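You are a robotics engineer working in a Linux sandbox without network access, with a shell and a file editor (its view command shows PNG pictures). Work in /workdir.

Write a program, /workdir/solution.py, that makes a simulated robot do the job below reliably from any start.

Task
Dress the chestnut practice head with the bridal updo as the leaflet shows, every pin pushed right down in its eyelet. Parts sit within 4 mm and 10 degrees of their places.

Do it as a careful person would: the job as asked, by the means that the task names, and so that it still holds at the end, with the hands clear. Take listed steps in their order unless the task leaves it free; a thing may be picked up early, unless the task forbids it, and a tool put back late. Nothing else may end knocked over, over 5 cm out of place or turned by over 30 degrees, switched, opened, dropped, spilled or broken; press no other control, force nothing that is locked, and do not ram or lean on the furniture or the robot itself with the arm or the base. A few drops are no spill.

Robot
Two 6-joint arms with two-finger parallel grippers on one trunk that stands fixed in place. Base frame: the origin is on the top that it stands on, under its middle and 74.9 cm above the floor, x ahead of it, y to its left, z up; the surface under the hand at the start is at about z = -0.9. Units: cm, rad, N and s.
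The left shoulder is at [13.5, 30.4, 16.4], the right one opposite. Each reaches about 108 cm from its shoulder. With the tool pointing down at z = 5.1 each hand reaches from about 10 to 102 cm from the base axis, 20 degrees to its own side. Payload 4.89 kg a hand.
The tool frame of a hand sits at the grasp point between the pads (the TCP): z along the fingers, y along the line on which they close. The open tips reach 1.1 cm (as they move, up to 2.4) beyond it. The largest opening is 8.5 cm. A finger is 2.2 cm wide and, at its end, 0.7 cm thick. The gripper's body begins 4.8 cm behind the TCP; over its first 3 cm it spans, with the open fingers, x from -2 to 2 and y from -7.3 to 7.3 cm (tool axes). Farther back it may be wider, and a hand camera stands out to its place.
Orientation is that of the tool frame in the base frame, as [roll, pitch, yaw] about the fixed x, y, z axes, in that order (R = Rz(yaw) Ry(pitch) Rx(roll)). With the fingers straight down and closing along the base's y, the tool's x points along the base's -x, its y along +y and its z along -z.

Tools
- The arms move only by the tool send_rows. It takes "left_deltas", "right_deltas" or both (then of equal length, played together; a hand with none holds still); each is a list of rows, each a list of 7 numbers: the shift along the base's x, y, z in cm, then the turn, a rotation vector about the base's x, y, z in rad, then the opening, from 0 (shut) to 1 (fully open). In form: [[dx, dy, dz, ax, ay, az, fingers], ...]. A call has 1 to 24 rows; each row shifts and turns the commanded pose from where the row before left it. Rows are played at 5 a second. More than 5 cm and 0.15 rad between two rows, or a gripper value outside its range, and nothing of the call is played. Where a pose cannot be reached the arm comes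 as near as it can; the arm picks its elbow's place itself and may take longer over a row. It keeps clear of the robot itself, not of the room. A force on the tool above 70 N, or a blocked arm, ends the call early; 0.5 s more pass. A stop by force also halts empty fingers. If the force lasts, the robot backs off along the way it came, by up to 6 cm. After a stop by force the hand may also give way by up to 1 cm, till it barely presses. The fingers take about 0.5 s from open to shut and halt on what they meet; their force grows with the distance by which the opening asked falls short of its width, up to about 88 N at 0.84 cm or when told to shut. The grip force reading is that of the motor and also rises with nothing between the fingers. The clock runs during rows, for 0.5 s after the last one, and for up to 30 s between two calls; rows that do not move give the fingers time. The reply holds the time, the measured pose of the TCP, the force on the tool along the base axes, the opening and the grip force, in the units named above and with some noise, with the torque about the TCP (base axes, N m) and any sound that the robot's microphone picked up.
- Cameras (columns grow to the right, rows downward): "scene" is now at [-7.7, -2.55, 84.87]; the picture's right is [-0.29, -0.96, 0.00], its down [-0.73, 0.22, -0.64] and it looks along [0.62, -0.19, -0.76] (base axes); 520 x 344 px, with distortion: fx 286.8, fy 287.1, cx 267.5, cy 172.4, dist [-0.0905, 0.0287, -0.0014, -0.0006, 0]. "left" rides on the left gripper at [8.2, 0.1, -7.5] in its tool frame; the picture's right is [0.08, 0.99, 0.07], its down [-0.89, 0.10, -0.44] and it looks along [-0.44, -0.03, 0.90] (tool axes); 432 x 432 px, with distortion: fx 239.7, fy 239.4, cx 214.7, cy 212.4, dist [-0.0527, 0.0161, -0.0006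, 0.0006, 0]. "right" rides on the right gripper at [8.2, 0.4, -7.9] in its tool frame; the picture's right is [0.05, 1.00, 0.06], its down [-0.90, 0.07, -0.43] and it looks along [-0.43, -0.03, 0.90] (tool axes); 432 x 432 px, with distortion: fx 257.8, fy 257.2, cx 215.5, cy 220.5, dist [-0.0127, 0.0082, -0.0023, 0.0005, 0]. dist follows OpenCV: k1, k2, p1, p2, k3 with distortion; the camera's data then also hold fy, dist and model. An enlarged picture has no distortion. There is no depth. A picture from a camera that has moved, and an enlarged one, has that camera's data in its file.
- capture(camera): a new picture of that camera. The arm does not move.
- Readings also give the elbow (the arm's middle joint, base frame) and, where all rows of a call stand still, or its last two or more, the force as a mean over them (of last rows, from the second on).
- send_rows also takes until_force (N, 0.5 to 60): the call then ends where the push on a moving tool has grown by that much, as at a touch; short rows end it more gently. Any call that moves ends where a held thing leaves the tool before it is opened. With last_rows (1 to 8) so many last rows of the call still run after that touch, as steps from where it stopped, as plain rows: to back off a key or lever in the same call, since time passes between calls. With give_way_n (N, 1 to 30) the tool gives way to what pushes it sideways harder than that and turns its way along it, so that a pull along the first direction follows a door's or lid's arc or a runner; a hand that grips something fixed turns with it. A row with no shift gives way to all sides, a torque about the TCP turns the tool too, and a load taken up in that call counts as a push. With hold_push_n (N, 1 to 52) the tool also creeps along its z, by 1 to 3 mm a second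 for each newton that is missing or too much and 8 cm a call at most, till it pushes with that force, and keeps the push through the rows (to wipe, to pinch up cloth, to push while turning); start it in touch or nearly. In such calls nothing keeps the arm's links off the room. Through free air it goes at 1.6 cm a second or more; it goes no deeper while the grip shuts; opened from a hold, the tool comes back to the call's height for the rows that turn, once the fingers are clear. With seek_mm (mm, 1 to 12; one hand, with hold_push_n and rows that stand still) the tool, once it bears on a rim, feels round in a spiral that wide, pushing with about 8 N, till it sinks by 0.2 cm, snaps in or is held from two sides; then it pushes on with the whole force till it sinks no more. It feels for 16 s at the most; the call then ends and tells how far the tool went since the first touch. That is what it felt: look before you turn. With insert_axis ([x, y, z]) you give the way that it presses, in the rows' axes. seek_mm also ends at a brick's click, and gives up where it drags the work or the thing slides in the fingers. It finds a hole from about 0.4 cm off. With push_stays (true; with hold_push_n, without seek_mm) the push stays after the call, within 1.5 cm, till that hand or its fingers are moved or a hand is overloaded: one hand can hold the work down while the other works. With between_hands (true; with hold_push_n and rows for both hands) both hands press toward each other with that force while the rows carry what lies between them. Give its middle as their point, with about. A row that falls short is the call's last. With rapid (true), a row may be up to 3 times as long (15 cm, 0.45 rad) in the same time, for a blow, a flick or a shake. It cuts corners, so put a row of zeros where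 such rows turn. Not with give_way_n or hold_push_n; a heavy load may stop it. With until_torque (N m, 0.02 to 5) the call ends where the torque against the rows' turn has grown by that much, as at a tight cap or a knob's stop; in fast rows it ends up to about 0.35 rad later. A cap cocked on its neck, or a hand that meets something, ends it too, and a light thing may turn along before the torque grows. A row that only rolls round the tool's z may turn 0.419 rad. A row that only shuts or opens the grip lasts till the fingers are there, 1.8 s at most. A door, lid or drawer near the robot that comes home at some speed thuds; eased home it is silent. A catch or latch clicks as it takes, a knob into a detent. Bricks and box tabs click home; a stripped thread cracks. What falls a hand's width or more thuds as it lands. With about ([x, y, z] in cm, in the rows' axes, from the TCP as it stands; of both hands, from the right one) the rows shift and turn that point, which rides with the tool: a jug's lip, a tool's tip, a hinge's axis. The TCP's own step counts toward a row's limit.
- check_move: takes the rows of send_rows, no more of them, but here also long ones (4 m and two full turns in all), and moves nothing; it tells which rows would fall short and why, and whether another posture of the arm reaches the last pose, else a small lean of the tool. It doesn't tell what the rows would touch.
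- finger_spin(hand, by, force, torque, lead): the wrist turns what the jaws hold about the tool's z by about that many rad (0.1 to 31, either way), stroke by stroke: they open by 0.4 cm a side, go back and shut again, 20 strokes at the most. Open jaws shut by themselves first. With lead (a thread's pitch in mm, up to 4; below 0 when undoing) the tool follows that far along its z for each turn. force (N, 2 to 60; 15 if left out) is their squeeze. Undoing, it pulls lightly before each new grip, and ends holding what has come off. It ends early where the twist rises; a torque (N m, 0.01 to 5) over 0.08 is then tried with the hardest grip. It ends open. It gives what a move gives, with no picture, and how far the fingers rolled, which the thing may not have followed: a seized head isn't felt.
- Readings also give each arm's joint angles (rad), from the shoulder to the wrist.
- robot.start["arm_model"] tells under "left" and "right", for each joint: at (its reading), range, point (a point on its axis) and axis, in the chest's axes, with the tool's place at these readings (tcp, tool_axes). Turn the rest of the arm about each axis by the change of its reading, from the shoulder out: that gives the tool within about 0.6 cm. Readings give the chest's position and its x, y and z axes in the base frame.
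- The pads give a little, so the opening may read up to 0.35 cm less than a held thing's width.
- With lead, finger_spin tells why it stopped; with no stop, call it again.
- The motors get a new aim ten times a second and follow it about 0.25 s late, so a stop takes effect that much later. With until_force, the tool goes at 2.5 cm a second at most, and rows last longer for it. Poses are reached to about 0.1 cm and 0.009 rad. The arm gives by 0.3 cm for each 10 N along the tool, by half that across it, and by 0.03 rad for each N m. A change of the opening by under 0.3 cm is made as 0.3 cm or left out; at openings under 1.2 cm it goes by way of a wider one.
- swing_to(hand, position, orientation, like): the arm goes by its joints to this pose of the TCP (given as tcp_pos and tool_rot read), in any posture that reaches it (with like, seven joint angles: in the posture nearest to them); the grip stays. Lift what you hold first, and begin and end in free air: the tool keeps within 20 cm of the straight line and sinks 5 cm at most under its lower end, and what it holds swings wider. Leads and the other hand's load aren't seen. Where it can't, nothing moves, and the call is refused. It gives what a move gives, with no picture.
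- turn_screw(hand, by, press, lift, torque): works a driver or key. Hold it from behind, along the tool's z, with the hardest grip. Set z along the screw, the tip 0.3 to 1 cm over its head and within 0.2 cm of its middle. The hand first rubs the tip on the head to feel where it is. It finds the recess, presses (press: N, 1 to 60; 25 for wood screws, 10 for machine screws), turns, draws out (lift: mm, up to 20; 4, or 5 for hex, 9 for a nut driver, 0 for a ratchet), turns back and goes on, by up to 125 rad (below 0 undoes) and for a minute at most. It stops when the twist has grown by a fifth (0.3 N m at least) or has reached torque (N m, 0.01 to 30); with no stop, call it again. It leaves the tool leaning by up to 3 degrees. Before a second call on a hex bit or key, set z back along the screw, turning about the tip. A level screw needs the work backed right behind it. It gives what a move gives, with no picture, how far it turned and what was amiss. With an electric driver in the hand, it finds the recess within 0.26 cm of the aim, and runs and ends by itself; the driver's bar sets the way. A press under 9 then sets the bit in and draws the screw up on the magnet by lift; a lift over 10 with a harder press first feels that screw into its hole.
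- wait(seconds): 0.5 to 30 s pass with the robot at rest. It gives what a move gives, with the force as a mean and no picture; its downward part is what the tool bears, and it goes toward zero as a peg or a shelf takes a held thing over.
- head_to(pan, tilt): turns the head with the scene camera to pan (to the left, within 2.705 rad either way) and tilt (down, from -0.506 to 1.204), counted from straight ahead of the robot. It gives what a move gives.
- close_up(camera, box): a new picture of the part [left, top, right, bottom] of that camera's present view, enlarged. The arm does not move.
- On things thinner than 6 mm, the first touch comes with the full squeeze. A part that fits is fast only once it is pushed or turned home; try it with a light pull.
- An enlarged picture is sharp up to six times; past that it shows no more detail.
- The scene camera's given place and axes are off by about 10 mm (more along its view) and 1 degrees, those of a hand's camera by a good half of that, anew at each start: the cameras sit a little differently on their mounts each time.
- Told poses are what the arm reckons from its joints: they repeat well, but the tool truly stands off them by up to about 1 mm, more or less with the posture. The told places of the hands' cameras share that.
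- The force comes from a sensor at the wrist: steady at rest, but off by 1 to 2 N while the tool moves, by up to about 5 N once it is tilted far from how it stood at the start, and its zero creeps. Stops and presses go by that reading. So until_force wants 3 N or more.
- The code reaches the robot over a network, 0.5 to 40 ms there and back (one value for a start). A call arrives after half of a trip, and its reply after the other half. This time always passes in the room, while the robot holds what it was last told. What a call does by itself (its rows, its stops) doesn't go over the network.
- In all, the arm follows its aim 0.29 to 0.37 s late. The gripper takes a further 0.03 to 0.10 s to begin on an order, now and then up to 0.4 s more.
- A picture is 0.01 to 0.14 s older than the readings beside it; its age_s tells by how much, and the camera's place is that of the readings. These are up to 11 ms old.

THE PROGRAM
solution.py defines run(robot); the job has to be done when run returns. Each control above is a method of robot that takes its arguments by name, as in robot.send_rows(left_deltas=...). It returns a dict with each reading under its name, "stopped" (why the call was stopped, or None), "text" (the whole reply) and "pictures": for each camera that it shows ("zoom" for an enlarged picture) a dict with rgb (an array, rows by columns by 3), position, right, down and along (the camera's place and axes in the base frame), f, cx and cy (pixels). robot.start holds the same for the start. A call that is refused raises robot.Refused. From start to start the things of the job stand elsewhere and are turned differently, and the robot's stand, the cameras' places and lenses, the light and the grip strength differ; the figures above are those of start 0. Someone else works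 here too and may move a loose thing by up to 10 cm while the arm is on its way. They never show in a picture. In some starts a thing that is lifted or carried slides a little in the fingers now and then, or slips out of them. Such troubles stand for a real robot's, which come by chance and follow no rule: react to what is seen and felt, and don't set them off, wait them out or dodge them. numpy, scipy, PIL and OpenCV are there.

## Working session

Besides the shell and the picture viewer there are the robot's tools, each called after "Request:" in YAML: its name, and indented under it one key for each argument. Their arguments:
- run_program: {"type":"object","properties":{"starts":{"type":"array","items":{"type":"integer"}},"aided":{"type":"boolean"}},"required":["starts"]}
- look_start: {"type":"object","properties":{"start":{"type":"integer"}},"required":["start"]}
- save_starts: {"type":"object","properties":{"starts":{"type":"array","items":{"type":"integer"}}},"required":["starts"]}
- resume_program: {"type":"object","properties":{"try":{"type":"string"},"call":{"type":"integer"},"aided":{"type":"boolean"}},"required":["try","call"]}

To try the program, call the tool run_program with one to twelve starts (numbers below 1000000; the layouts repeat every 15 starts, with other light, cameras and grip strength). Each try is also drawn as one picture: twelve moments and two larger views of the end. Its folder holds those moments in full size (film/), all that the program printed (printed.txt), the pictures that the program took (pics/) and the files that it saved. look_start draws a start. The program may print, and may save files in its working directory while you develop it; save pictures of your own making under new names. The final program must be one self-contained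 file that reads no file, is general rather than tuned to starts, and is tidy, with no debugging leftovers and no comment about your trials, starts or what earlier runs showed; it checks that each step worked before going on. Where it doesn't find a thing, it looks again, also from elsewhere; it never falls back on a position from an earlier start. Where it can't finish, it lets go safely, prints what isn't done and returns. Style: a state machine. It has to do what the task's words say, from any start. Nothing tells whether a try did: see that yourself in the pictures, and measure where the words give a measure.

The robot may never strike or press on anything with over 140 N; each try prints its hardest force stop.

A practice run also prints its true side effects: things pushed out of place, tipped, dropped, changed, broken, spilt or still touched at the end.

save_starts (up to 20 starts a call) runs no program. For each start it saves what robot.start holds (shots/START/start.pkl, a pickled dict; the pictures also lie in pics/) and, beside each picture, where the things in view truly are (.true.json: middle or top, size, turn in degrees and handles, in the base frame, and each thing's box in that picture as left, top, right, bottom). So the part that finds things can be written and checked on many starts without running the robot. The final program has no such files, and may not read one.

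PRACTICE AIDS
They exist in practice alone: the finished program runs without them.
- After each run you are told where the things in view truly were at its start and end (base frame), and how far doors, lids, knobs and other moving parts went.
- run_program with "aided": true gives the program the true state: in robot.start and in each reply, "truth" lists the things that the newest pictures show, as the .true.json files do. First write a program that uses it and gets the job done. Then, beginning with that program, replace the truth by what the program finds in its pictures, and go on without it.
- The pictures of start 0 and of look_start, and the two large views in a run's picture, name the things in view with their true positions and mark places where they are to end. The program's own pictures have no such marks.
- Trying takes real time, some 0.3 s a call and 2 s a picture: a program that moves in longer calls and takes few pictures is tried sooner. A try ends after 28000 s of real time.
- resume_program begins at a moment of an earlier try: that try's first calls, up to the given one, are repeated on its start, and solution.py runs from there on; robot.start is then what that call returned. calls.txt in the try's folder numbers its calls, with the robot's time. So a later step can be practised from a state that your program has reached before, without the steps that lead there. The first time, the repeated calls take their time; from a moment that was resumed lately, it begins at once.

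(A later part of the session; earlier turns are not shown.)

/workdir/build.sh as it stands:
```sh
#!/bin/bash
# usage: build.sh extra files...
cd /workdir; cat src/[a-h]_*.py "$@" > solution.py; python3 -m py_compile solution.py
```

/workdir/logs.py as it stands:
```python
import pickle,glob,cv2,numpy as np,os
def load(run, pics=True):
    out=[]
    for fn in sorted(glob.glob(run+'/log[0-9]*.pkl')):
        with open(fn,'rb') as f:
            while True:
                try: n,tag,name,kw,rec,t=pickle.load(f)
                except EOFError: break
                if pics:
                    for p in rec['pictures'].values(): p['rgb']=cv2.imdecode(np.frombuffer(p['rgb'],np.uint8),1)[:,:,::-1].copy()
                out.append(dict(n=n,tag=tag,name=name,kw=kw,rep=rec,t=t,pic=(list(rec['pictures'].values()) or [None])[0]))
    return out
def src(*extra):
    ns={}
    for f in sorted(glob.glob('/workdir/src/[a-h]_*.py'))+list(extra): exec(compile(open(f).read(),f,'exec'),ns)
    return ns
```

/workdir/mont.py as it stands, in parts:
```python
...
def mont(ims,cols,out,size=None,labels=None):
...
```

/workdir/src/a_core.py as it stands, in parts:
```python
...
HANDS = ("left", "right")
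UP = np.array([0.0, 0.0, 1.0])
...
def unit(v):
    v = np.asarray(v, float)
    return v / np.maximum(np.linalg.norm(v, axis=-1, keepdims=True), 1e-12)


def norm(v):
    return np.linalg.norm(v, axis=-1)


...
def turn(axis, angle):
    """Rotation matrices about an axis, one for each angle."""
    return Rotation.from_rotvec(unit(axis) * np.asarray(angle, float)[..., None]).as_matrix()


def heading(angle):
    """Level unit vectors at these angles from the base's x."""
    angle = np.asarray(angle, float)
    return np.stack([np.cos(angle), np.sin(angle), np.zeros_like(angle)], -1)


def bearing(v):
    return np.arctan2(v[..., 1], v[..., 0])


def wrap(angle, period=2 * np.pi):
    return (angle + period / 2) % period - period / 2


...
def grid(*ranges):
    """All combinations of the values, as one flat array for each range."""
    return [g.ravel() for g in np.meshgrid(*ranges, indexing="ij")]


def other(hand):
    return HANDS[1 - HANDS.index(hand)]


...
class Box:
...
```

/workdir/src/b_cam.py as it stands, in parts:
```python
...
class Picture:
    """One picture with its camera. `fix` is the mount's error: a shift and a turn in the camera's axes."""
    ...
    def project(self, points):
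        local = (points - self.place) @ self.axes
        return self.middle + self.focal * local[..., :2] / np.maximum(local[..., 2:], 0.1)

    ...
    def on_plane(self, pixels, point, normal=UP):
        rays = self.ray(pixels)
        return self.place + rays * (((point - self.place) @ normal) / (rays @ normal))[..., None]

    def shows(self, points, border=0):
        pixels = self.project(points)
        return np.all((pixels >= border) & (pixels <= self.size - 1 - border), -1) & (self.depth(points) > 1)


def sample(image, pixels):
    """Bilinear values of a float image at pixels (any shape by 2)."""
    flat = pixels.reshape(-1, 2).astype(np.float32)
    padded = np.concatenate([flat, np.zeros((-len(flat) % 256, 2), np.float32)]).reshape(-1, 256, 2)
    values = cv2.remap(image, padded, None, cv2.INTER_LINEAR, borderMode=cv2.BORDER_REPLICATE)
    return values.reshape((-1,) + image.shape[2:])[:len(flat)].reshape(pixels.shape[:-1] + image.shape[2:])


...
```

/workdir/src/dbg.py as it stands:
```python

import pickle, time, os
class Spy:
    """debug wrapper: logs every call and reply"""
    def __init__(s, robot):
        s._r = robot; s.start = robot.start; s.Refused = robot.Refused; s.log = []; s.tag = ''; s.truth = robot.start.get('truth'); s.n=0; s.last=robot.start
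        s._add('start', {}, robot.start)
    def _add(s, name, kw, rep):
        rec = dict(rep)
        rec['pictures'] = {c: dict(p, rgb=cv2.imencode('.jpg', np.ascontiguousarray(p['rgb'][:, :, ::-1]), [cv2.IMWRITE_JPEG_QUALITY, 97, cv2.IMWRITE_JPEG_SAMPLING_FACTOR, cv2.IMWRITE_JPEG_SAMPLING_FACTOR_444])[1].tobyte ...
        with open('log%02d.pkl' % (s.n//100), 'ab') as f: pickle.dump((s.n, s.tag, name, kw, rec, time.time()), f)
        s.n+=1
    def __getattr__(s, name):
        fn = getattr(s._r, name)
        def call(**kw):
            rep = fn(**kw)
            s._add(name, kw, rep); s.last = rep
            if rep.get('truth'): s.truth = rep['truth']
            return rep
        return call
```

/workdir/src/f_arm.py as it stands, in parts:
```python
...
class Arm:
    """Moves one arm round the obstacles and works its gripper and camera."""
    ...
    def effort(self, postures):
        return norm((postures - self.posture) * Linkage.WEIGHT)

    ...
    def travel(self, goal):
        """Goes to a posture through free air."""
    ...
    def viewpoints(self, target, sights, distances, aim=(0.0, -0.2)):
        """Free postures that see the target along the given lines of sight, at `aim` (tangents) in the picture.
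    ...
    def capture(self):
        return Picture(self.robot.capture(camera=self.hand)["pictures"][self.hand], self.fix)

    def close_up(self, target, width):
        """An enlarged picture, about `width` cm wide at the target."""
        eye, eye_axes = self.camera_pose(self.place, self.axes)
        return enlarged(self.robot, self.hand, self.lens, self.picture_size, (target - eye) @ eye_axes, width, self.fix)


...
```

View /workdir/tmp/a.png

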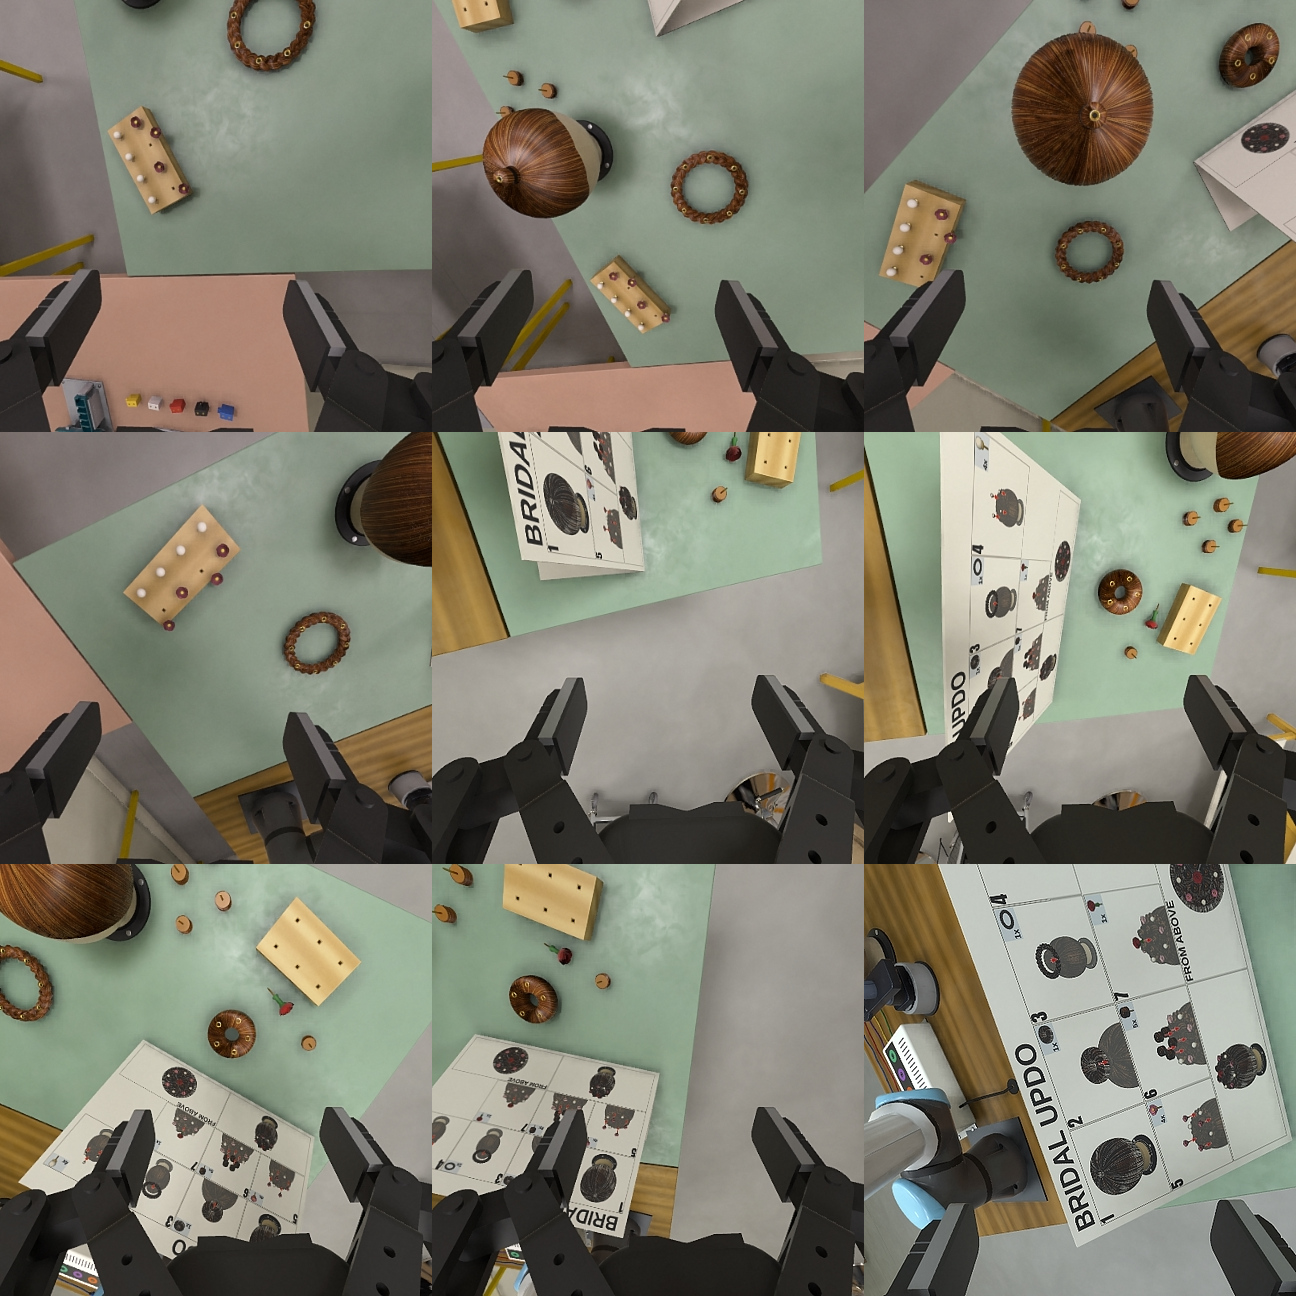

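View /workdir/tmp/b.png

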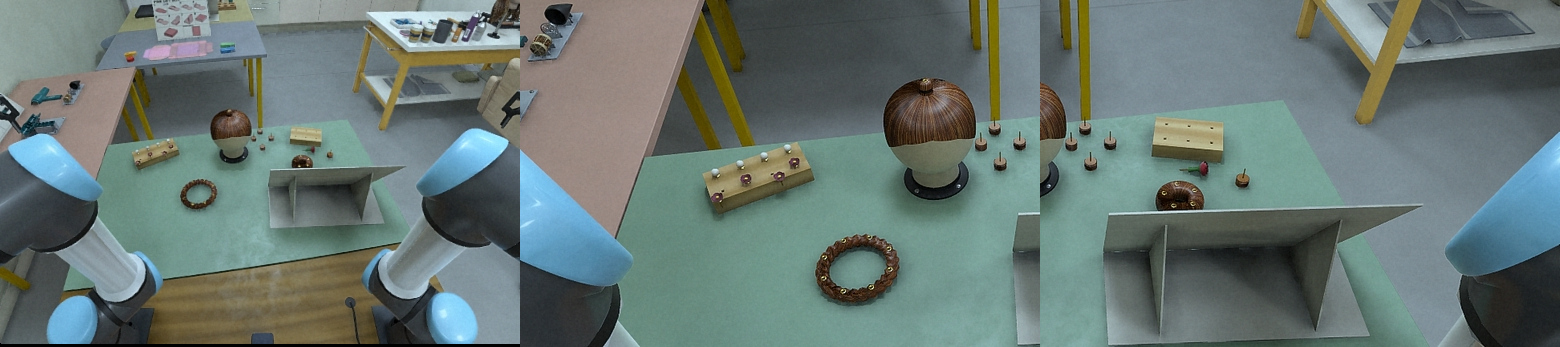

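```bash
cd /workdir; cat > src/c_see.py <<'EOF'

# ---------------------------------------------------------------- colours

def tones(picture, blur=0.8):
    """Redness, blueness (log ratios to green) and log brightness of each pixel."""
    logs = np.log(cv2.GaussianBlur(picture.rgb.astype(np.float32), (0, 0), blur) + 6)
    return np.stack([logs[..., 0] - logs[..., 1], logs[..., 2] - logs[..., 1], logs.mean(-1)], -1)


def commonest_green(values):
    """The tone of the green table top: the commonest one among the greener of the given tones."""
    greener = values[values[:, 0] <= np.percentile(values[:, 0], 5) + 0.12]
    tone = np.median(greener, 0)
    for _ in range(3):
        tone = np.median(values[norm(values[:, :2] - tone[:2]) < 0.07], 0)
    return tone


def pixel_grid(picture):
    return np.stack(np.meshgrid(np.arange(picture.size[0]), np.arange(picture.size[1])), -1).astype(float)


def opened(mask, size):
    return cv2.morphologyEx(mask.astype(np.uint8), cv2.MORPH_OPEN, disc(size)).astype(bool)


def closed(mask, size):
    return cv2.morphologyEx(mask.astype(np.uint8), cv2.MORPH_CLOSE, disc(size)).astype(bool)


def disc(size):
    size = int(size) // 2 * 2 + 1
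    return cv2.getStructuringElement(cv2.MORPH_ELLIPSE, (size, size))


def largest_patch(mask):
    labels, count = ndimage.label(mask)
    return labels == 1 + np.argmax(np.bincount(labels.ravel())[1:]) if count else mask


def find_head_roughly(picture):
    """The head's place and the table's direction from a scene picture, or None."""
    tone = tones(picture)
    ground = picture.on_plane(pixel_grid(picture), np.zeros(3))
    ahead = (ground[..., 0] > 30) & (ground[..., 0] < 100) & (np.abs(ground[..., 1]) < 50)
    tone -= commonest_green(tone[ahead])
    top = largest_patch(opened(norm(tone[..., :2]) < 0.1, 3) & (norm(ground) < 150))
    direction = wrap(np.radians(cv2.minAreaRect(ground[top][:, :2].astype(np.float32))[2]), np.pi / 2)

    hair = closed((tone[..., 0] > 0.35) & (tone[..., 2] < -0.2), 5).astype(np.float32)
    black = (tone[..., 2] < -0.8).astype(np.float32)
    x, y = grid(np.arange(50, 110, 0.5), np.arange(-50, 50, 0.5))
    places = np.stack([x, y, np.zeros_like(x)], 1)[:, None]
    cap = np.vstack([heading(np.pi + np.linspace(-1.6, 1.6, 9)) * radius + height * UP
                     for radius, height in ((2, 23.5), (5, 23.0), (7, 20.5), (8, 18.0))])
    foot = heading(np.pi + np.linspace(-1.3, 1.3, 9)) * 5.5 + 0.5 * UP
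    scores = sample(hair, picture.project(places + cap)).mean(1) + sample(black, picture.project(places + foot)).mean(1)
    if scores.max() < 1.3:
        return None
    return places[scores > scores.max() - 0.08, 0].mean(0), direction

EOF
python3 - <<'EOF'
from logs import *; from mont import mont
globals().update(src())
for s in sorted(int(x) for x in os.listdir('shots')):
    d=pickle.load(open(f'shots/{s}/start.pkl','rb'))
    p=Picture(d['pictures']['scene'],np.zeros(6))
    r=find_head_roughly(p)
    print(s,r and (r[0].round(1),np.degrees(r[1]).round()),[(d['pictures'][c]['f'],d['pictures'][c]['rgb'].shape[:2],d['pictures'][c]['model'],round(d['pictures'][c]['dist'][0],2).item()) for c in ('scene','left','right')])
EOF
cat > src/x1.py <<'EOF'

def run(robot):
    robot = Spy(robot)
    obst = [Box([60,0,-10.0],np.eye(3),[300,300,20]), Box([75,0,14],np.eye(3),[84,160,30])]
    arms = {h: Arm(robot,h,lambda: list(obst)) for h in HANDS}
    for h in HANDS: arms[h].partner = arms[other(h)]
    for h,s in (('left',1),('right',-1)):
        arms[h].travel(np.array([s*0.9,-0.1,1.45,1.35,0,0]))
    robot.head_to(pan=0.0, tilt=0.85)
    robot.tag='scene'
    head,yaw=find_head_roughly(Picture(robot.capture(camera='scene')['pictures']['scene'],np.zeros(6)))
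    F=turn(UP,yaw)
    for h,s in (('left',1),('right',-1)):
        a = arms[h]
        for j,(eye,tg) in enumerate((((-26,44,48),(-8,32,0)),((-28,6,48),(-8,18,0)),((8,14,45),(-6,18,0)),((12,44,45),(-6,32,0)))):
            eye=head+F@(np.array(eye)*[1,s,1]); tg=head+F@(np.array(tg)*[1,s,1.])
            back=unit((a.linkage.base-eye)*[1,1,0])
            eyes = np.array([eye+back*d for d in (0,3,6,9,12,16,20,25,30)])
            q,i = a.viewpoints(tg, unit(tg-eyes), norm(tg-eyes), aim=(0,-0.26))
            k = np.argmin(i*5+a.effort(q))
            a.travel(q[k]); robot.tag='survey '+h
            p=a.capture()
            if j in (1,3):
                robot.tag='pin '+h
                for t in robot.truth:
                    c=np.array(t['centre'])
                    if t['name']!='leaflet' and s*(c-head)@F[:,1]>0 and p.shows(c,10) and p.project(c)[1]<280:
                        robot.tag='thing %s %s %s'%(h,t['name'].replace(' ','_'),','.join(map(str,c)))
                        a.close_up(c,max(t['size'])*1.4)
        robot.tag='stub '+h
        top=head+UP*25.5
        az=bearing(a.linkage.base-top)
        for da,el,aim in ((0,1.3,(0,-0.3)),(0.7,0.9,(0,-0.1)),(-0.7,0.9,(0,-0.1))):
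            sights=-(heading(az+da)*np.cos(el)+UP*np.sin(el))[None].repeat(3,0)
            q,i=a.viewpoints(top,sights,[20,24,28],aim=aim)
            if len(q):
                a.travel(q[np.argmin(i*2+a.effort(q))]); a.close_up(top,10)
        if h=='left': a.travel(np.array([s*0.9,-0.1,1.45,1.35,0,0]))
    lf = [t for t in robot.truth if t['name']=='leaflet']
    c = np.array(lf[0]['centre']) if lf else head+F@[-35,-32,13.]
    sights = unit(np.array([F@[-1,0,-k] for k in (0.8,1,1.3,1.6)]))
    q,i=a.viewpoints(c,sights,[42]*4,aim=(0,-0.3))
    k=np.argmin(i*2+abs(q[:,5])*3); a.travel(q[k]); robot.tag='leaflet'
    a.close_up(c,50)
    a.close_up(c+F@[8,10,-9],16)
EOF
./build.sh src/dbg.py src/x1.py
```

```text
0 (array([ 77.2, -18.8,   0. ]), np.float64(-13.0)) [(286.8, (344, 520), 'radial', -0.09), (239.7, (432, 432), 'radial', -0.05), (257.8, (432, 432), 'radial', -0.01)]
2 (array([73.1,  1.8,  0. ]), np.float64(5.0)) [(279.3, (344, 520), 'radial', -0.06), (233.3, (432, 432), 'radial', -0.03), (269.3, (432, 432), 'radial', -0.07)]
3 (array([77.9, -6.2,  0. ]), np.float64(0.0)) [(316.5, (344, 520), 'radial', -0.11), (250.3, (432, 432), 'radial', -0.04), (254.1, (432, 432), 'radial', -0.06)]
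4 (array([79.2, 13.8,  0. ]), np.float64(9.0)) [(275.9, (344, 520), 'radial', -0.1), (251.3, (432, 432), 'radial', -0.0), (248.4, (432, 432), 'radial', -0.05)]
6 (array([79. , 10.7,  0. ]), np.float64(8.0)) [(241.9, (344, 520), 'radial', -0.08), (289.5, (432, 432), 'radial', -0.02), (262.0, (432, 432), 'radial', -0.0)]
7 (array([75.5, 14.1,  0. ]), np.float64(8.0)) [(280.0, (344, 520), 'radial', -0.07), (244.3, (432, 432), 'radial', -0.0), (262.6, (432, 432), 'radial', -0.01)]
8 (array([76.8, 16. ,  0. ]), np.float64(10.0)) [(270.7, (344, 520), 'radial', -0.13), (256.1, (432, 432), 'radial', -0.0), (238.6, (432, 432), 'radial', 0.01)]
9 (array([74.7, 19.7,  0. ]), np.float64(12.0)) [(263.9, (344, 520), 'radial', -0.11), (241.4, (432, 432), 'radial', -0.06), (285.8, (432, 432), 'radial', -0.06)]
10 (array([72.5, 16.8,  0. ]), np.float64(11.0)) [(247.7, (344, 520), 'radial', -0.08), (257.6, (432, 432), 'radial', -0.07), (255.4, (432, 432), 'radial', -0.06)]
11 (array([80.3,  6.7,  0. ]), np.float64(6.0)) [(232.8, (344, 520), 'radial', -0.1), (264.9, (432, 432), 'radial', -0.03), (258.1, (432, 432), 'radial', -0.06)]
12 (array([76.5, -8.9,  0. ]), np.float64(-3.0)) [(242.6, (344, 520), 'radial', -0.09), (260.2, (432, 432), 'radial', -0.02), (271.2, (432, 432), 'radial', -0.01)]
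13 (array([77. ,  3.2,  0. ]), np.float64(1.0)) [(278.7, (344, 520), 'radial', -0.09), (262.2, (432, 432), 'radial', -0.07), (280.0, (432, 432), 'radial', -0.04)]
15 None [(268.6, (344, 520), 'radial', -0.08), (227.2, (432, 432), 'radial', -0.03), (282.4, (432, 432), 'radial', -0.04)]
17 (array([75.4,  3.2,  0. ]), np.float64(3.0)) [(248.8, (344, 520), 'radial', -0.09), (261.9, (432, 432), 'radial', -0.07), (270.3, (432, 432), 'radial', -0.04)]
18 (array([78.8, -6.9,  0. ]), np.float64(-1.0)) [(284.6, (344, 520), 'radial', -0.06), (264.9, (432, 432), 'radial', -0.04), (289.9, (432, 432), 'radial', -0.05)]
19 (array([82.2, 13.6,  0. ]), np.float64(10.0)) [(272.8, (344, 520), 'radial', -0.1), (260.2, (432, 432), 'radial', -0.07), (242.3, (432, 432), 'radial', -0.02)]
```

Request:
run_program:
  starts: [0,2,3,4,6,7,8,9,10,11,12,13]
  aided: true

```text
start 0: the program ran to its end; ended at 59 s after 68 calls; force stops 0; side effects: none; picture: runs/007_start0/film.png
truly, at the start (base frame, cm): hair bun middle [63.2, -26.2, 0.7], turned -125.0 degrees; plait ring middle [66.1, 6.3, 0.1], turned 84.0 degrees; pin curl middle [57.1, -38.4, 0.3], turned 78.0 degrees; pin curl middle [81.0, -49.4, 0.3], turned 40.0 degrees; pin curl middle [65.4, -64.9, 0.3], turned -114.0 degrees; pin curl middle [80.2, -43.3, 0.3], turned -42.0 degrees; pin curl middle [63.7, -41.0, 0.3], turned 127.0 degrees; pearl pin middle [89.9, 4.1, 2.1], turned 127.0 degrees; blossom pin middle [90.6, -3.7, 0.6], turned 129.0 degrees; pearl pin middle [91.8, 8.0, 2.1], turned 148.0 degrees; blossom pin middle [87.8, 10.0, 1.9], turned -54.0 degrees; rose pin middle [60.3, -52.5, -0.1], turned 78.0 degrees; leaflet middle [40.2, -44.1, 12.5], turned 74.0 degrees
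truly, at the end (base frame, cm): hair bun middle [63.2, -26.2, 0.7], turned -125.0 degrees; plait ring middle [66.1, 6.3, 0.1], turned 84.0 degrees; pin curl middle [57.1, -38.4, 0.3], turned 78.0 degrees; pin curl middle [81.0, -49.4, 0.3], turned 40.0 degrees; pin curl middle [65.4, -64.9, 0.3], turned -114.0 degrees; pin curl middle [80.2, -43.3, 0.3], turned -42.0 degrees; pin curl middle [63.7, -41.0, 0.3], turned 127.0 degrees; pearl pin middle [89.9, 4.1, 2.1], turned 127.0 degrees; blossom pin middle [90.6, -3.7, 0.6], turned 129.0 degrees; pearl pin middle [91.8, 8.0, 2.1], turned 148.0 degrees; blossom pin middle [87.8, 10.0, 1.9], turned -54.0 degrees; pearl pin middle [93.8, 12.0, 2.1], turned 137.0 degrees; blossom pin middle [88.4, 16.3, 1.9], turned -178.0 degrees; pearl pin middle [95.7, 16.0, 2.1], turned -172.0 degrees; blossom pin middle [97.9, 19.0, 0.6], turned 158.0 degrees; rose pin middle [60.3, -52.5, -0.1], turned 78.0 degrees

start 2: the program ran to its end; ended at 63 s after 69 calls; force stops 0; side effects: none; picture: runs/007_start2/film.png
truly, at the start (base frame, cm): hair bun middle [82.8, -11.8, 0.9], turned -110.0 degrees; plait ring middle [57.6, 14.5, 0.3], turned 69.0 degrees; pin curl middle [81.4, -19.8, 0.5], turned -14.0 degrees; pin curl middle [73.6, -32.9, 1.4], turned -121.0 degrees; pin curl middle [67.8, -17.9, 1.4], turned -65.0 degrees; pin curl middle [66.4, -10.7, 1.4], turned -179.0 degrees; pin curl middle [86.3, -41.3, 1.4], turned -40.0 degrees; pearl pin middle [83.2, 19.3, 2.6], turned 167.0 degrees; blossom pin middle [78.1, 19.0, 2.4], turned 129.0 degrees; pearl pin middle [82.8, 24.4, 2.6], turned -57.0 degrees; blossom pin middle [77.8, 24.0, 2.4], turned -48.0 degrees; pearl pin middle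 [82.5, 29.4, 2.6], turned -156.0 degrees; blossom pin middle [77.4, 29.1, 2.4], turned 144.0 degrees; pearl pin middle [82.2, 34.5, 2.6], turned 10.0 degrees; blossom pin middle [77.1, 34.1, 2.4], turned 173.0 degrees; rose pin middle [75.1, -28.8, 0.1], turned -135.0 degrees
truly, at the end (base frame, cm): hair bun middle [82.8, -11.8, 0.9], turned -110.0 degrees; plait ring middle [57.6, 14.5, 0.3], turned 69.0 degrees; pin curl middle [81.4, -19.8, 0.5], turned -14.0 degrees; pin curl middle [73.6, -32.9, 1.4], turned -121.0 degrees; pin curl middle [67.8, -17.9, 1.4], turned -65.0 degrees; pin curl middle [66.4, -10.7, 1.4], turned -179.0 degrees; pearl pin middle [83.2, 19.3, 2.6], turned 167.0 degrees; blossom pin middle [78.1, 19.0, 2.4], turned 129.0 degrees; pearl pin middle [82.8, 24.4, 2.6], turned -57.0 degrees; blossom pin middle [77.8, 24.0, 2.4], turned -48.0 degrees; pearl pin middle [82.5, 29.4, 2.6], turned -156.0 degrees; blossom pin middle [77.4, 29.1, 2.4], turned 144.0 degrees; pearl pin middle [82.2, 34.5, 2.6], turned 10.0 degrees; blossom pin middle [77.1, 34.1, 2.4], turned 173.0 degrees; rose pin middle [75.1, -28.8, 0.1], turned -135.0 degrees; leaflet middle [45.2, -29.2, 11.8], turned 102.0 degrees

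start 3: the program ran to its end; ended at 60 s after 68 calls; force stops 0; side effects: none; picture: runs/007_start3/film.png
truly, at the start (base frame, cm): hair bun middle [62.3, -25.7, 1.3], turned -15.0 degrees; plait ring middle [67.0, 10.3, 0.8], turned 91.0 degrees; pin curl middle [89.2, -18.4, 1.0], turned -65.0 degrees; pin curl middle [82.0, -54.5, 1.0], turned 99.0 degrees; pin curl middle [77.2, -20.4, 1.0], turned -158.0 degrees; pin curl middle [88.8, -24.9, 1.0], turned 49.0 degrees; pin curl middle [58.0, -2.6, 1.0], turned 32.0 degrees; pearl pin middle [85.3, 17.3, 2.8], turned 177.0 degrees; blossom pin middle [80.9, 17.1, 2.6], turned 124.0 degrees; pearl pin middle [85.1, 21.8, 2.8], turned -8.0 degrees; blossom pin middle [80.7, 21.6, 2.6], turned 126.0 degrees; pearl pin middle [84.9, 26.2, 2.8], turned -138.0 degrees; blossom pin middle [80.5, 26.0, 2.6], turned -58.0 degrees; pearl pin middle [84.7, 30.7, 2.8], turned -159.0 degrees; blossom pin middle [84.5, 40.0, 0.3], turned -20.0 degrees; rose pin middle [71.1, -17.5, 0.6], turned -138.0 degrees
truly, at the end (base frame, cm): hair bun middle [62.3, -25.7, 1.3], turned -15.0 degrees; plait ring middle [67.0, 10.3, 0.8], turned 91.0 degrees; pin curl middle [89.2, -18.4, 1.0], turned -65.0 degrees; pin curl middle [82.0, -54.5, 1.0], turned 99.0 degrees; pin curl middle [77.2, -20.4, 1.0], turned -158.0 degrees; pin curl middle [88.8, -24.9, 1.0], turned 49.0 degrees; pin curl middle [58.0, -2.6, 1.0], turned 32.0 degrees; pearl pin middle [85.3, 17.3, 2.8], turned 177.0 degrees; blossom pin middle [80.9, 17.1, 2.6], turned 124.0 degrees; pearl pin middle [85.1, 21.8, 2.8], turned -8.0 degrees; blossom pin middle [80.7, 21.6, 2.6], turned 126.0 degrees; pearl pin middle [84.9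, 26.2, 2.8], turned -138.0 degrees; blossom pin middle [80.5, 26.0, 2.6], turned -58.0 degrees; pearl pin middle [84.7, 30.7, 2.8], turned -159.0 degrees; blossom pin middle [84.5, 40.0, 0.3], turned -20.0 degrees; rose pin middle [71.1, -17.5, 0.6], turned -138.0 degrees

start 4: the program ran to its end; ended at 66 s after 67 calls; force stops 0; side effects: none; picture: runs/007_start4/film.png
truly, at the start (base frame, cm): hair bun middle [73.4, -16.9, 1.3], turned 151.0 degrees; plait ring middle [58.7, 24.8, 0.7], turned 122.0 degrees; pin curl middle [91.1, 3.9, 1.8], turned 125.0 degrees; pin curl middle [96.1, 1.1, 1.8], turned -73.0 degrees; pin curl middle [85.0, -0.1, 1.8], turned -163.0 degrees; pin curl middle [79.6, -29.9, 1.8], turned -45.0 degrees; pin curl middle [91.3, -4.2, 1.8], turned -155.0 degrees; pearl pin middle [86.6, 42.6, 2.9], turned 119.0 degrees; blossom pin middle [82.4, 40.2, 2.7], turned 64.0 degrees; rose pin middle [83.1, -20.7, 0.5], turned -177.0 degrees; leaflet middle [53.6, -23.4, 12.8], turned 92.0 degrees
truly, at the end (base frame, cm): hair bun middle [73.4, -16.9, 1.3], turned 151.0 degrees; plait ring middle [58.7, 24.8, 0.7], turned 122.0 degrees; pin curl middle [91.1, 3.9, 1.8], turned 125.0 degrees; pin curl middle [96.1, 1.1, 1.8], turned -73.0 degrees; pin curl middle [85.0, -0.1, 1.8], turned -163.0 degrees; pin curl middle [79.6, -29.9, 1.8], turned -45.0 degrees; pin curl middle [91.3, -4.2, 1.8], turned -155.0 degrees; pearl pin middle [86.6, 42.6, 2.9], turned 119.0 degrees; blossom pin middle [82.4, 40.2, 2.7], turned 64.0 degrees; pearl pin middle [84.3, 46.7, 2.9], turned -179.0 degrees; blossom pin middle [78.5, 42.3, 2.7], turned -174.0 degrees; pearl pin middle [82.0, 50.8, 2.9], turned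 177.0 degrees; blossom pin middle [77.8, 48.5, 2.7], turned 158.0 degrees; pearl pin middle [79.6, 54.9, 2.9], turned 17.0 degrees; blossom pin middle [72.9, 52.5, 2.7], turned 134.0 degrees; rose pin middle [83.1, -20.7, 0.5], turned -177.0 degrees

start 6: the program ran to its end; ended at 64 s after 68 calls; force stops 0; side effects: none; picture: runs/007_start6/film.png
truly, at the start (base frame, cm): hair bun middle [60.5, 17.4, 1.2], turned 15.0 degrees; plait ring middle [60.2, 32.4, 0.5], turned 123.0 degrees; pin curl middle [69.5, -21.5, 0.7], turned -64.0 degrees; pin curl middle [80.0, -7.5, 0.7], turned -172.0 degrees; pin curl middle [89.0, -9.6, 0.7], turned 7.0 degrees; pin curl middle [87.3, 0.6, 0.7], turned 6.0 degrees; pin curl middle [98.6, -33.9, 0.7], turned -128.0 degrees; pearl pin middle [84.1, 31.5, 2.9], turned -179.0 degrees; blossom pin middle [79.0, 31.5, 2.7], turned 85.0 degrees; pearl pin middle [84.2, 36.6, 2.9], turned -53.0 degrees; blossom pin middle [79.1, 36.6, 2.7], turned -20.0 degrees; pearl pin middle [84.2, 41.7, 2.9], turned 60.0 degrees; blossom pin middle [79.1, 41.7, 2.7], turned 89.0 degrees; rose pin middle [89.8, -20.2, 4.0], turned -61.0 degrees; leaflet middle [46.8, -27.2, 12.8], turned 97.0 degrees
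truly, at the end (base frame, cm): hair bun middle [60.5, 17.4, 1.2], turned 15.0 degrees; plait ring middle [60.2, 32.4, 0.5], turned 123.0 degrees; pin curl middle [69.5, -21.5, 0.7], turned -64.0 degrees; pin curl middle [80.0, -7.5, 0.7], turned -172.0 degrees; pin curl middle [98.6, -33.9, 0.7], turned -128.0 degrees; pearl pin middle [84.1, 31.5, 2.9], turned -179.0 degrees; blossom pin middle [79.0, 31.5, 2.7], turned 85.0 degrees; pearl pin middle [84.2, 36.6, 2.9], turned -53.0 degrees; blossom pin middle [79.1, 36.6, 2.7], turned -20.0 degrees; pearl pin middle [84.2, 41.7, 2.9], turned 60.0 degrees; blossom pin middle [79.1, 41.7, 2.7], turned 89.0 degrees; pearl pin middle [84.2, 46.8, 2.9], turned -8.0 degrees; blossom pin middle [79.1, 46.8, 2.7], turned 9.0 degrees; rose pin middle [89.8, -20.2, 4.0], turned -61.0 degrees; leaflet middle [46.8, -27.2, 12.8], turned 97.0 degrees

start 7: the program ran to its end; ended at 61 s after 67 calls; force stops 0; side effects: none; picture: runs/007_start7/film.png
truly, at the start (base frame, cm): hair bun middle [66.2, -14.4, 1.4], turned 7.0 degrees; plait ring middle [62.1, 30.3, 0.9], turned 97.0 degrees; pin curl middle [84.1, -5.0, 1.8], turned 3.0 degrees; pin curl middle [84.6, 1.5, 1.8], turned 46.0 degrees; pin curl middle [76.8, -25.5, 1.0], turned -92.0 degrees; pin curl middle [87.1, -40.9, 1.8], turned 151.0 degrees; pin curl middle [66.8, 1.1, 1.8], turned -3.0 degrees; pearl pin middle [85.1, 36.1, 2.9], turned -55.0 degrees; blossom pin middle [81.9, 33.0, 2.7], turned 21.0 degrees; pearl pin middle [82.0, 39.3, 2.9], turned -7.0 degrees; blossom pin middle [78.8, 36.2, 2.7], turned 70.0 degrees; pearl pin middle [78.8, 42.5, 2.9], turned 137.0 degrees; blossom pin middle [75.7, 39.3, 2.7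], turned 148.0 degrees; pearl pin middle [75.7, 45.6, 2.9], turned -46.0 degrees; blossom pin middle [70.8, 47.1, 0.4], turned -126.0 degrees; rose pin middle [83.6, -3.3, 0.7], turned -75.0 degrees
truly, at the end (base frame, cm): hair bun middle [66.2, -14.4, 1.4], turned 7.0 degrees; plait ring middle [62.1, 30.3, 0.9], turned 97.0 degrees; pin curl middle [84.1, -5.0, 1.8], turned 3.0 degrees; pin curl middle [84.6, 1.5, 1.8], turned 46.0 degrees; pin curl middle [76.8, -25.5, 1.0], turned -92.0 degrees; pin curl middle [87.1, -40.9, 1.8], turned 151.0 degrees; pin curl middle [66.8, 1.1, 1.8], turned -3.0 degrees; pearl pin middle [85.1, 36.1, 2.9], turned -55.0 degrees; blossom pin middle [81.9, 33.0, 2.7], turned 21.0 degrees; pearl pin middle [82.0, 39.3, 2.9], turned -7.0 degrees; blossom pin middle [78.8, 36.2, 2.7], turned 70.0 degrees; pearl pin middle [78.8, 42.5, 2.9], turned 137.0 degrees; blossom pin middle [75.7, 39.3, 2.7], turned 148.0 degrees; pearl pin middle [75.7, 45.6, 2.9], turned -46.0 degrees; blossom pin middle [70.8, 47.1, 0.4], turned -126.0 degrees; rose pin middle [83.6, -3.3, 0.7], turned -75.0 degrees

start 8: the program ran to its end; ended at 66 s after 69 calls; force stops 0; side effects: none; picture: runs/007_start8/film.png
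truly, at the start (base frame, cm): hair bun middle [75.2, -1.9, 0.9], turned -103.0 degrees; plait ring middle [53.8, 34.1, 0.3], turned 107.0 degrees; pin curl middle [64.3, -12.4, 0.5], turned 174.0 degrees; pin curl middle [84.6, -33.8, 0.5], turned 116.0 degrees; pin curl middle [68.3, -24.5, 0.5], turned 34.0 degrees; pin curl middle [94.5, -7.2, 0.5], turned 65.0 degrees; pin curl middle [88.7, -5.2, 0.5], turned 139.0 degrees; pearl pin middle [80.8, 37.5, 2.6], turned 136.0 degrees; blossom pin middle [76.4, 33.8, -0.2], turned 108.0 degrees; pearl pin middle [80.6, 42.5, 2.6], turned 23.0 degrees; blossom pin middle [75.6, 42.3, 2.4], turned 62.0 degrees; pearl pin middle [80.5, 47.5, 2.6], turned -58.0 degrees; blossom pin middle [75.4, 47.3, 2.4], turned -82.0 degrees; pearl pin middle [80.3, 52.5, 2.6], turned -56.0 degrees; blossom pin middle [73.4, 62.5, 0.2], turned -171.0 degrees; rose pin middle [65.2, 5.1, 0.1], turned 122.0 degrees
truly, at the end (base frame, cm): hair bun middle [75.2, -1.9, 0.9], turned -103.0 degrees; plait ring middle [53.8, 34.1, 0.3], turned 107.0 degrees; pin curl middle [64.3, -12.4, 0.5], turned 174.0 degrees; pin curl middle [84.6, -33.8, 0.5], turned 116.0 degrees; pin curl middle [68.3, -24.5, 0.5], turned 34.0 degrees; pin curl middle [94.5, -7.2, 0.5], turned 65.0 degrees; pin curl middle [88.7, -5.2, 0.5], turned 139.0 degrees; pearl pin middle [80.8, 37.5, 2.6], turned 136.0 degrees; blossom pin middle [76.4, 33.8, -0.2], turned 108.0 degrees; pearl pin middle [80.6, 42.5, 2.6], turned 23.0 degrees; blossom pin middle [75.6, 42.3, 2.4], turned 62.0 degrees; pearl pin middle [80.5, 47.5, 2.6], turned -58.0 degrees; blossom pin middle [75.4, 47.3, 2.4], turned -82.0 degrees; pearl pin middle [80.3, 52.5, 2.6], turned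 -56.0 degrees; blossom pin middle [73.4, 62.5, 0.2], turned -171.0 degrees; rose pin middle [65.2, 5.1, 0.1], turned 122.0 degrees

start 9: the program ran to its end; ended at 64 s after 68 calls; force stops 0; side effects: none; picture: runs/007_start9/film.png
truly, at the start (base frame, cm): hair bun middle [59.9, 15.3, 1.2], turned 114.0 degrees; plait ring middle [52.9, 37.2, 0.6], turned 130.0 degrees; pin curl middle [65.0, 11.7, 1.7], turned 4.0 degrees; pin curl middle [88.0, -27.6, 1.7], turned 72.0 degrees; pin curl middle [79.4, 0.0, 1.7], turned 113.0 degrees; pin curl middle [94.8, -11.7, 0.8], turned 42.0 degrees; pin curl middle [80.3, -30.0, 0.8], turned -180.0 degrees; pearl pin middle [79.5, 46.0, 2.9], turned 128.0 degrees; blossom pin middle [74.9, 44.3, 2.7], turned -37.0 degrees; pearl pin middle [77.8, 50.6, 2.9], turned 119.0 degrees; blossom pin middle [73.1, 48.9, 2.7], turned 110.0 degrees; pearl pin middle [76.0, 55.3, 2.9], turned 45.0 degrees; blossom pin middle [71.4, 53.5, 2.7], turned -108.0 degrees; pearl pin middle [67.2, 65.7, 0.2], turned -136.0 degrees; blossom pin middle [69.7, 58.2, 2.7], turned 47.0 degrees; rose pin middle [73.6, -6.6, 0.4], turned -74.0 degrees
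truly, at the end (base frame, cm): hair bun middle [59.9, 15.3, 1.2], turned 114.0 degrees; plait ring middle [52.9, 37.2, 0.6], turned 130.0 degrees; pin curl middle [65.0, 11.7, 1.7], turned 4.0 degrees; pin curl middle [88.0, -27.6, 1.7], turned 72.0 degrees; pin curl middle [79.4, 0.0, 1.7], turned 113.0 degrees; pin curl middle [80.3, -30.0, 0.8], turned -180.0 degrees; pearl pin middle [79.5, 46.0, 2.9], turned 128.0 degrees; blossom pin middle [74.9, 44.3, 2.7], turned -37.0 degrees; pearl pin middle [77.8, 50.6, 2.9], turned 119.0 degrees; blossom pin middle [73.1, 48.9, 2.7], turned 110.0 degrees; pearl pin middle [76.0, 55.3, 2.9], turned 45.0 degrees; blossom pin middle [71.4, 53.5, 2.7], turned -108.0 degrees; pearl pin middle [67.2, 65.7, 0.2], turned -136.0 degrees; blossom pin middle [69.7, 58.2, 2.7], turned 47.0 degrees; rose pin middle [73.6, -6.6, 0.4], turned -74.0 degrees; leaflet middle [49.6, -23.7, 12.1], turned 98.0 degrees

start 10: the program ran to its end; ended at 62 s after 67 calls; force stops 0; side effects: none; picture: runs/007_start10/film.png
truly, at the start (base frame, cm): hair bun middle [52.0, 11.6, 1.2], turned -154.0 degrees; plait ring middle [63.4, 29.2, 0.6], turned 82.0 degrees; pin curl middle [91.7, -28.3, 1.6], turned 52.0 degrees; pin curl middle [64.6, -10.7, 1.6], turned 135.0 degrees; pin curl middle [77.4, 0.8, 1.6], turned -51.0 degrees; pin curl middle [75.6, -31.8, 1.6], turned 16.0 degrees; pearl pin middle [78.2, 49.0, 2.7], turned -122.0 degrees; blossom pin middle [74.3, 46.8, 2.5], turned 34.0 degrees; pearl pin middle [76.0, 53.0, 2.7], turned 173.0 degrees; blossom pin middle [72.0, 50.7, 2.5], turned 119.0 degrees; blossom pin middle [69.8, 54.7, 2.5], turned -50.0 degrees; pearl pin middle [71.5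, 60.9, 2.7], turned 126.0 degrees; blossom pin middle [67.5, 58.7, 2.5], turned -69.0 degrees; rose pin middle [78.5, -17.3, 0.4], turned 49.0 degrees; leaflet middle [46.1, -25.1, 13.9], turned 102.0 degrees
truly, at the end (base frame, cm): hair bun middle [52.0, 11.6, 1.2], turned -154.0 degrees; plait ring middle [63.4, 29.2, 0.6], turned 82.0 degrees; pin curl middle [85.0, 12.9, 1.6], turned -32.0 degrees; pin curl middle [64.6, -10.7, 1.6], turned 135.0 degrees; pin curl middle [75.6, -31.8, 1.6], turned 16.0 degrees; pearl pin middle [78.2, 49.0, 2.7], turned -122.0 degrees; blossom pin middle [74.3, 46.8, 2.5], turned 34.0 degrees; pearl pin middle [76.0, 53.0, 2.7], turned 173.0 degrees; blossom pin middle [72.0, 50.7, 2.5], turned 119.0 degrees; pearl pin middle [73.7, 56.9, 2.7], turned 164.0 degrees; blossom pin middle [69.8, 54.7, 2.5], turned -50.0 degrees; pearl pin middle [71.5, 60.9, 2.7], turned 126.0 degrees; blossom pin middle [67.5, 58.7, 2.5], turned -69.0 degrees; leaflet middle [46.1, -25.1, 13.9], turned 102.0 degrees

start 11: the program ran to its end; ended at 63 s after 68 calls; force stops 0; side effects: none; picture: runs/007_start11/film.png
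truly, at the start (base frame, cm): hair bun middle [69.2, -18.0, 1.6], turned -18.0 degrees; plait ring middle [63.4, 18.7, 1.0], turned 104.0 degrees; pin curl middle [63.8, -34.3, 2.4], turned 89.0 degrees; pin curl middle [81.7, -2.8, 2.4], turned -53.0 degrees; pin curl middle [89.9, -32.1, 2.1], turned -5.0 degrees; pin curl middle [90.7, -17.9, 1.9], turned 134.0 degrees; pin curl middle [68.7, -3.4, 2.1], turned 23.0 degrees; pearl pin middle [88.0, 35.2, 3.3], turned 24.0 degrees; blossom pin middle [82.9, 34.7, 3.1], turned 32.0 degrees; pearl pin middle [87.6, 40.3, 3.3], turned 160.0 degrees; blossom pin middle [82.5, 39.8, 3.1], turned -17.0 degrees; pearl pin middle [87.1, 45.3, 3.3], turned -81.0 degrees; blossom pin middle [82.0, 44.9, 3.1], turned 71.0 degrees; blossom pin middle [80.6, 55.2, 0.5], turned 145.0 degrees; rose pin middle [75.9, -37.9, 0.7], turned -173.0 degrees
truly, at the end (base frame, cm): hair bun middle [69.2, -18.0, 1.6], turned -18.0 degrees; plait ring middle [63.4, 18.7, 1.0], turned 104.0 degrees; pin curl middle [63.8, -34.3, 2.4], turned 89.0 degrees; pin curl middle [81.7, -2.8, 2.4], turned -53.0 degrees; pin curl middle [68.7, -3.4, 2.1], turned 23.0 degrees; pearl pin middle [88.0, 35.2, 3.3], turned 24.0 degrees; blossom pin middle [82.9, 34.7, 3.1], turned 32.0 degrees; pearl pin middle [87.6, 40.3, 3.3], turned 160.0 degrees; blossom pin middle [82.5, 39.8, 3.1], turned -17.0 degrees; pearl pin middle [87.1, 45.3, 3.3], turned -81.0 degrees; blossom pin middle [82.0, 44.9, 3.1], turned 71.0 degrees; pearl pin middle [86.6, 50.4, 3.3], turned -174.0 degrees; blossom pin middle [80.6, 55.2, 0.5], turned 145.0 degrees; rose pin middle [75.9, -37.9, 0.7], turned -173.0 degrees; leaflet middle [51.7, -33.2, 13.7], turned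 96.0 degrees

start 12: the program ran to its end; ended at 60 s after 67 calls; force stops 0; side effects: none; picture: runs/007_start12/film.png
truly, at the start (base frame, cm): hair bun middle [67.7, -17.3, 1.6], turned 11.0 degrees; plait ring middle [60.7, 11.4, 1.0], turned 84.0 degrees; pin curl middle [81.2, -25.5, 2.1], turned 38.0 degrees; pin curl middle [75.9, -43.5, 1.2], turned -36.0 degrees; pin curl middle [70.4, -35.4, 1.2], turned 123.0 degrees; pin curl middle [88.7, -27.9, 2.1], turned 140.0 degrees; pin curl middle [84.4, -30.8, 1.2], turned -121.0 degrees; pearl pin middle [87.7, 13.8, 3.2], turned -114.0 degrees; blossom pin middle [82.8, 13.1, 3.0], turned -73.0 degrees; pearl pin middle [86.9, 18.7, 3.2], turned 33.0 degrees; blossom pin middle [82.1, 17.9, 3.0], turned 137.0 degrees; pearl pin middle [86.2, 23.5, 3.2], turned 47.0 degrees; blossom pin middle [81.4, 22.8, 3.0], turned 145.0 degrees; pearl pin middle [85.5, 28.4, 3.2], turned 46.0 degrees; blossom pin middle [84.5, 34.1, 0.5], turned 109.0 degrees; rose pin middle [64.8, -5.5, 0.8], turned 82.0 degrees
truly, at the end (base frame, cm): hair bun middle [67.7, -17.3, 1.6], turned 11.0 degrees; plait ring middle [60.7, 11.4, 1.0], turned 84.0 degrees; pin curl middle [81.2, -25.5, 2.1], turned 38.0 degrees; pin curl middle [75.9, -43.5, 1.2], turned -36.0 degrees; pin curl middle [70.4, -35.4, 1.2], turned 123.0 degrees; pin curl middle [88.7, -27.9, 2.1], turned 140.0 degrees; pin curl middle [84.4, -30.8, 1.2], turned -121.0 degrees; pearl pin middle [87.7, 13.8, 3.2], turned -114.0 degrees; blossom pin middle [82.8, 13.1, 3.0], turned -73.0 degrees; pearl pin middle [86.9, 18.7, 3.2], turned 33.0 degrees; blossom pin middle [82.1, 17.9, 3.0], turned 137.0 degrees; pearl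 pin middle [86.2, 23.5, 3.2], turned 47.0 degrees; blossom pin middle [81.4, 22.8, 3.0], turned 145.0 degrees; pearl pin middle [85.5, 28.4, 3.2], turned 46.0 degrees; blossom pin middle [84.5, 34.1, 0.5], turned 109.0 degrees; rose pin middle [64.8, -5.5, 0.8], turned 82.0 degrees

start 13: the program ran to its end; ended at 62 s after 67 calls; force stops 0; side effects: none; picture: runs/007_start13/film.png
truly, at the start (base frame, cm): hair bun middle [74.7, -12.4, 1.1], turned 4.0 degrees; plait ring middle [52.8, 18.8, 0.5], turned 136.0 degrees; pin curl middle [78.7, -20.9, 0.7], turned -110.0 degrees; pin curl middle [85.2, -13.4, 0.7], turned -19.0 degrees; pin curl middle [72.3, -32.0, 0.7], turned 84.0 degrees; pin curl middle [64.9, -3.9, 0.7], turned 153.0 degrees; pin curl middle [65.7, -31.1, 0.7], turned -89.0 degrees; pearl pin middle [81.3, 29.8, 2.6], turned -98.0 degrees; blossom pin middle [76.8, 30.2, 2.4], turned -177.0 degrees; pearl pin middle [81.7, 34.2, 2.6], turned -151.0 degrees; blossom pin middle [77.2, 34.6, 2.4], turned 146.0 degrees; pearl pin middle [82.1, 38.7, 2.6], turned -174.0 degrees; blossom pin middle [77.6, 39.0, 2.4], turned -79.0 degrees; rose pin middle [55.8, -7.7, 0.3], turned 156.0 degrees; leaflet middle [44.3, -32.1, 13.1], turned 95.0 degrees
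truly, at the end (base frame, cm): hair bun middle [74.7, -12.4, 1.1], turned 4.0 degrees; plait ring middle [52.8, 18.8, 0.5], turned 136.0 degrees; pin curl middle [78.7, -20.9, 0.7], turned -110.0 degrees; pin curl middle [85.2, -13.4, 0.7], turned -19.0 degrees; pin curl middle [72.3, -32.0, 0.7], turned 84.0 degrees; pin curl middle [64.9, -3.9, 0.7], turned 153.0 degrees; pin curl middle [65.7, -31.1, 0.7], turned -89.0 degrees; pearl pin middle [81.3, 29.8, 2.6], turned -98.0 degrees; blossom pin middle [76.8, 30.2, 2.4], turned -177.0 degrees; pearl pin middle [81.7, 34.2, 2.6], turned -151.0 degrees; blossom pin middle [77.2, 34.6, 2.4], turned 146.0 degrees; pearl pin middle [82.1, 38.7, 2.6], turned -174.0 degrees; blossom pin middle [77.6, 39.0, 2.4], turned -79.0 degrees; pearl pin middle [78.1, 46.4, 0.0], turned 100.0 degrees; blossom pin middle [78.0, 43.5, 2.4], turned 85.0 degrees; rose pin middle [55.8, -7.7, 0.3], turned 156.0 degrees
```

```bash
cd /workdir
python3 - <<'EOF'
from logs import *; from mont import mont
globals().update(src())
S=[0,2,3,4,6,7,8,9,10,11,12,13]
A=[];B=[]
def up(p):
    P=Picture(p,np.zeros(6)); u=P.axes.T@UP
    ang=np.degrees(np.arctan2(u[0],-u[1]))
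    im=P.rgb[:,:,::-1].astype(float); im=np.clip(im*230/np.percentile(im,97),0,255).astype(np.uint8)
    return cv2.warpAffine(im,cv2.getRotationMatrix2D((216,216),ang,1),(432,432))
for s in S:
    L=load(f'runs/007_start{s}')
    ls=[l['pic'] for l in L if l['tag']=='leaflet' and l['pic']]
    A.append(up(ls[0]));B.append(up(ls[1]))
    print(s,round(L[0]['t']%10000),round(L[-1]['t']-L[0]['t']),end='; ')
mont(A,4,'tmp/a.png',labels=S);mont(B,6,'tmp/b.png',(240,240),labels=S)
EOF
```

```text
0 3634 69; 2 3638 72; 3 3638 69; 4 3657 73; 6 3639 73; 7 3663 69; 8 3688 63; 9 3687 62; 10 3683 62; 11 3660 72; 12 3663 68; 13 3688 61; 
```

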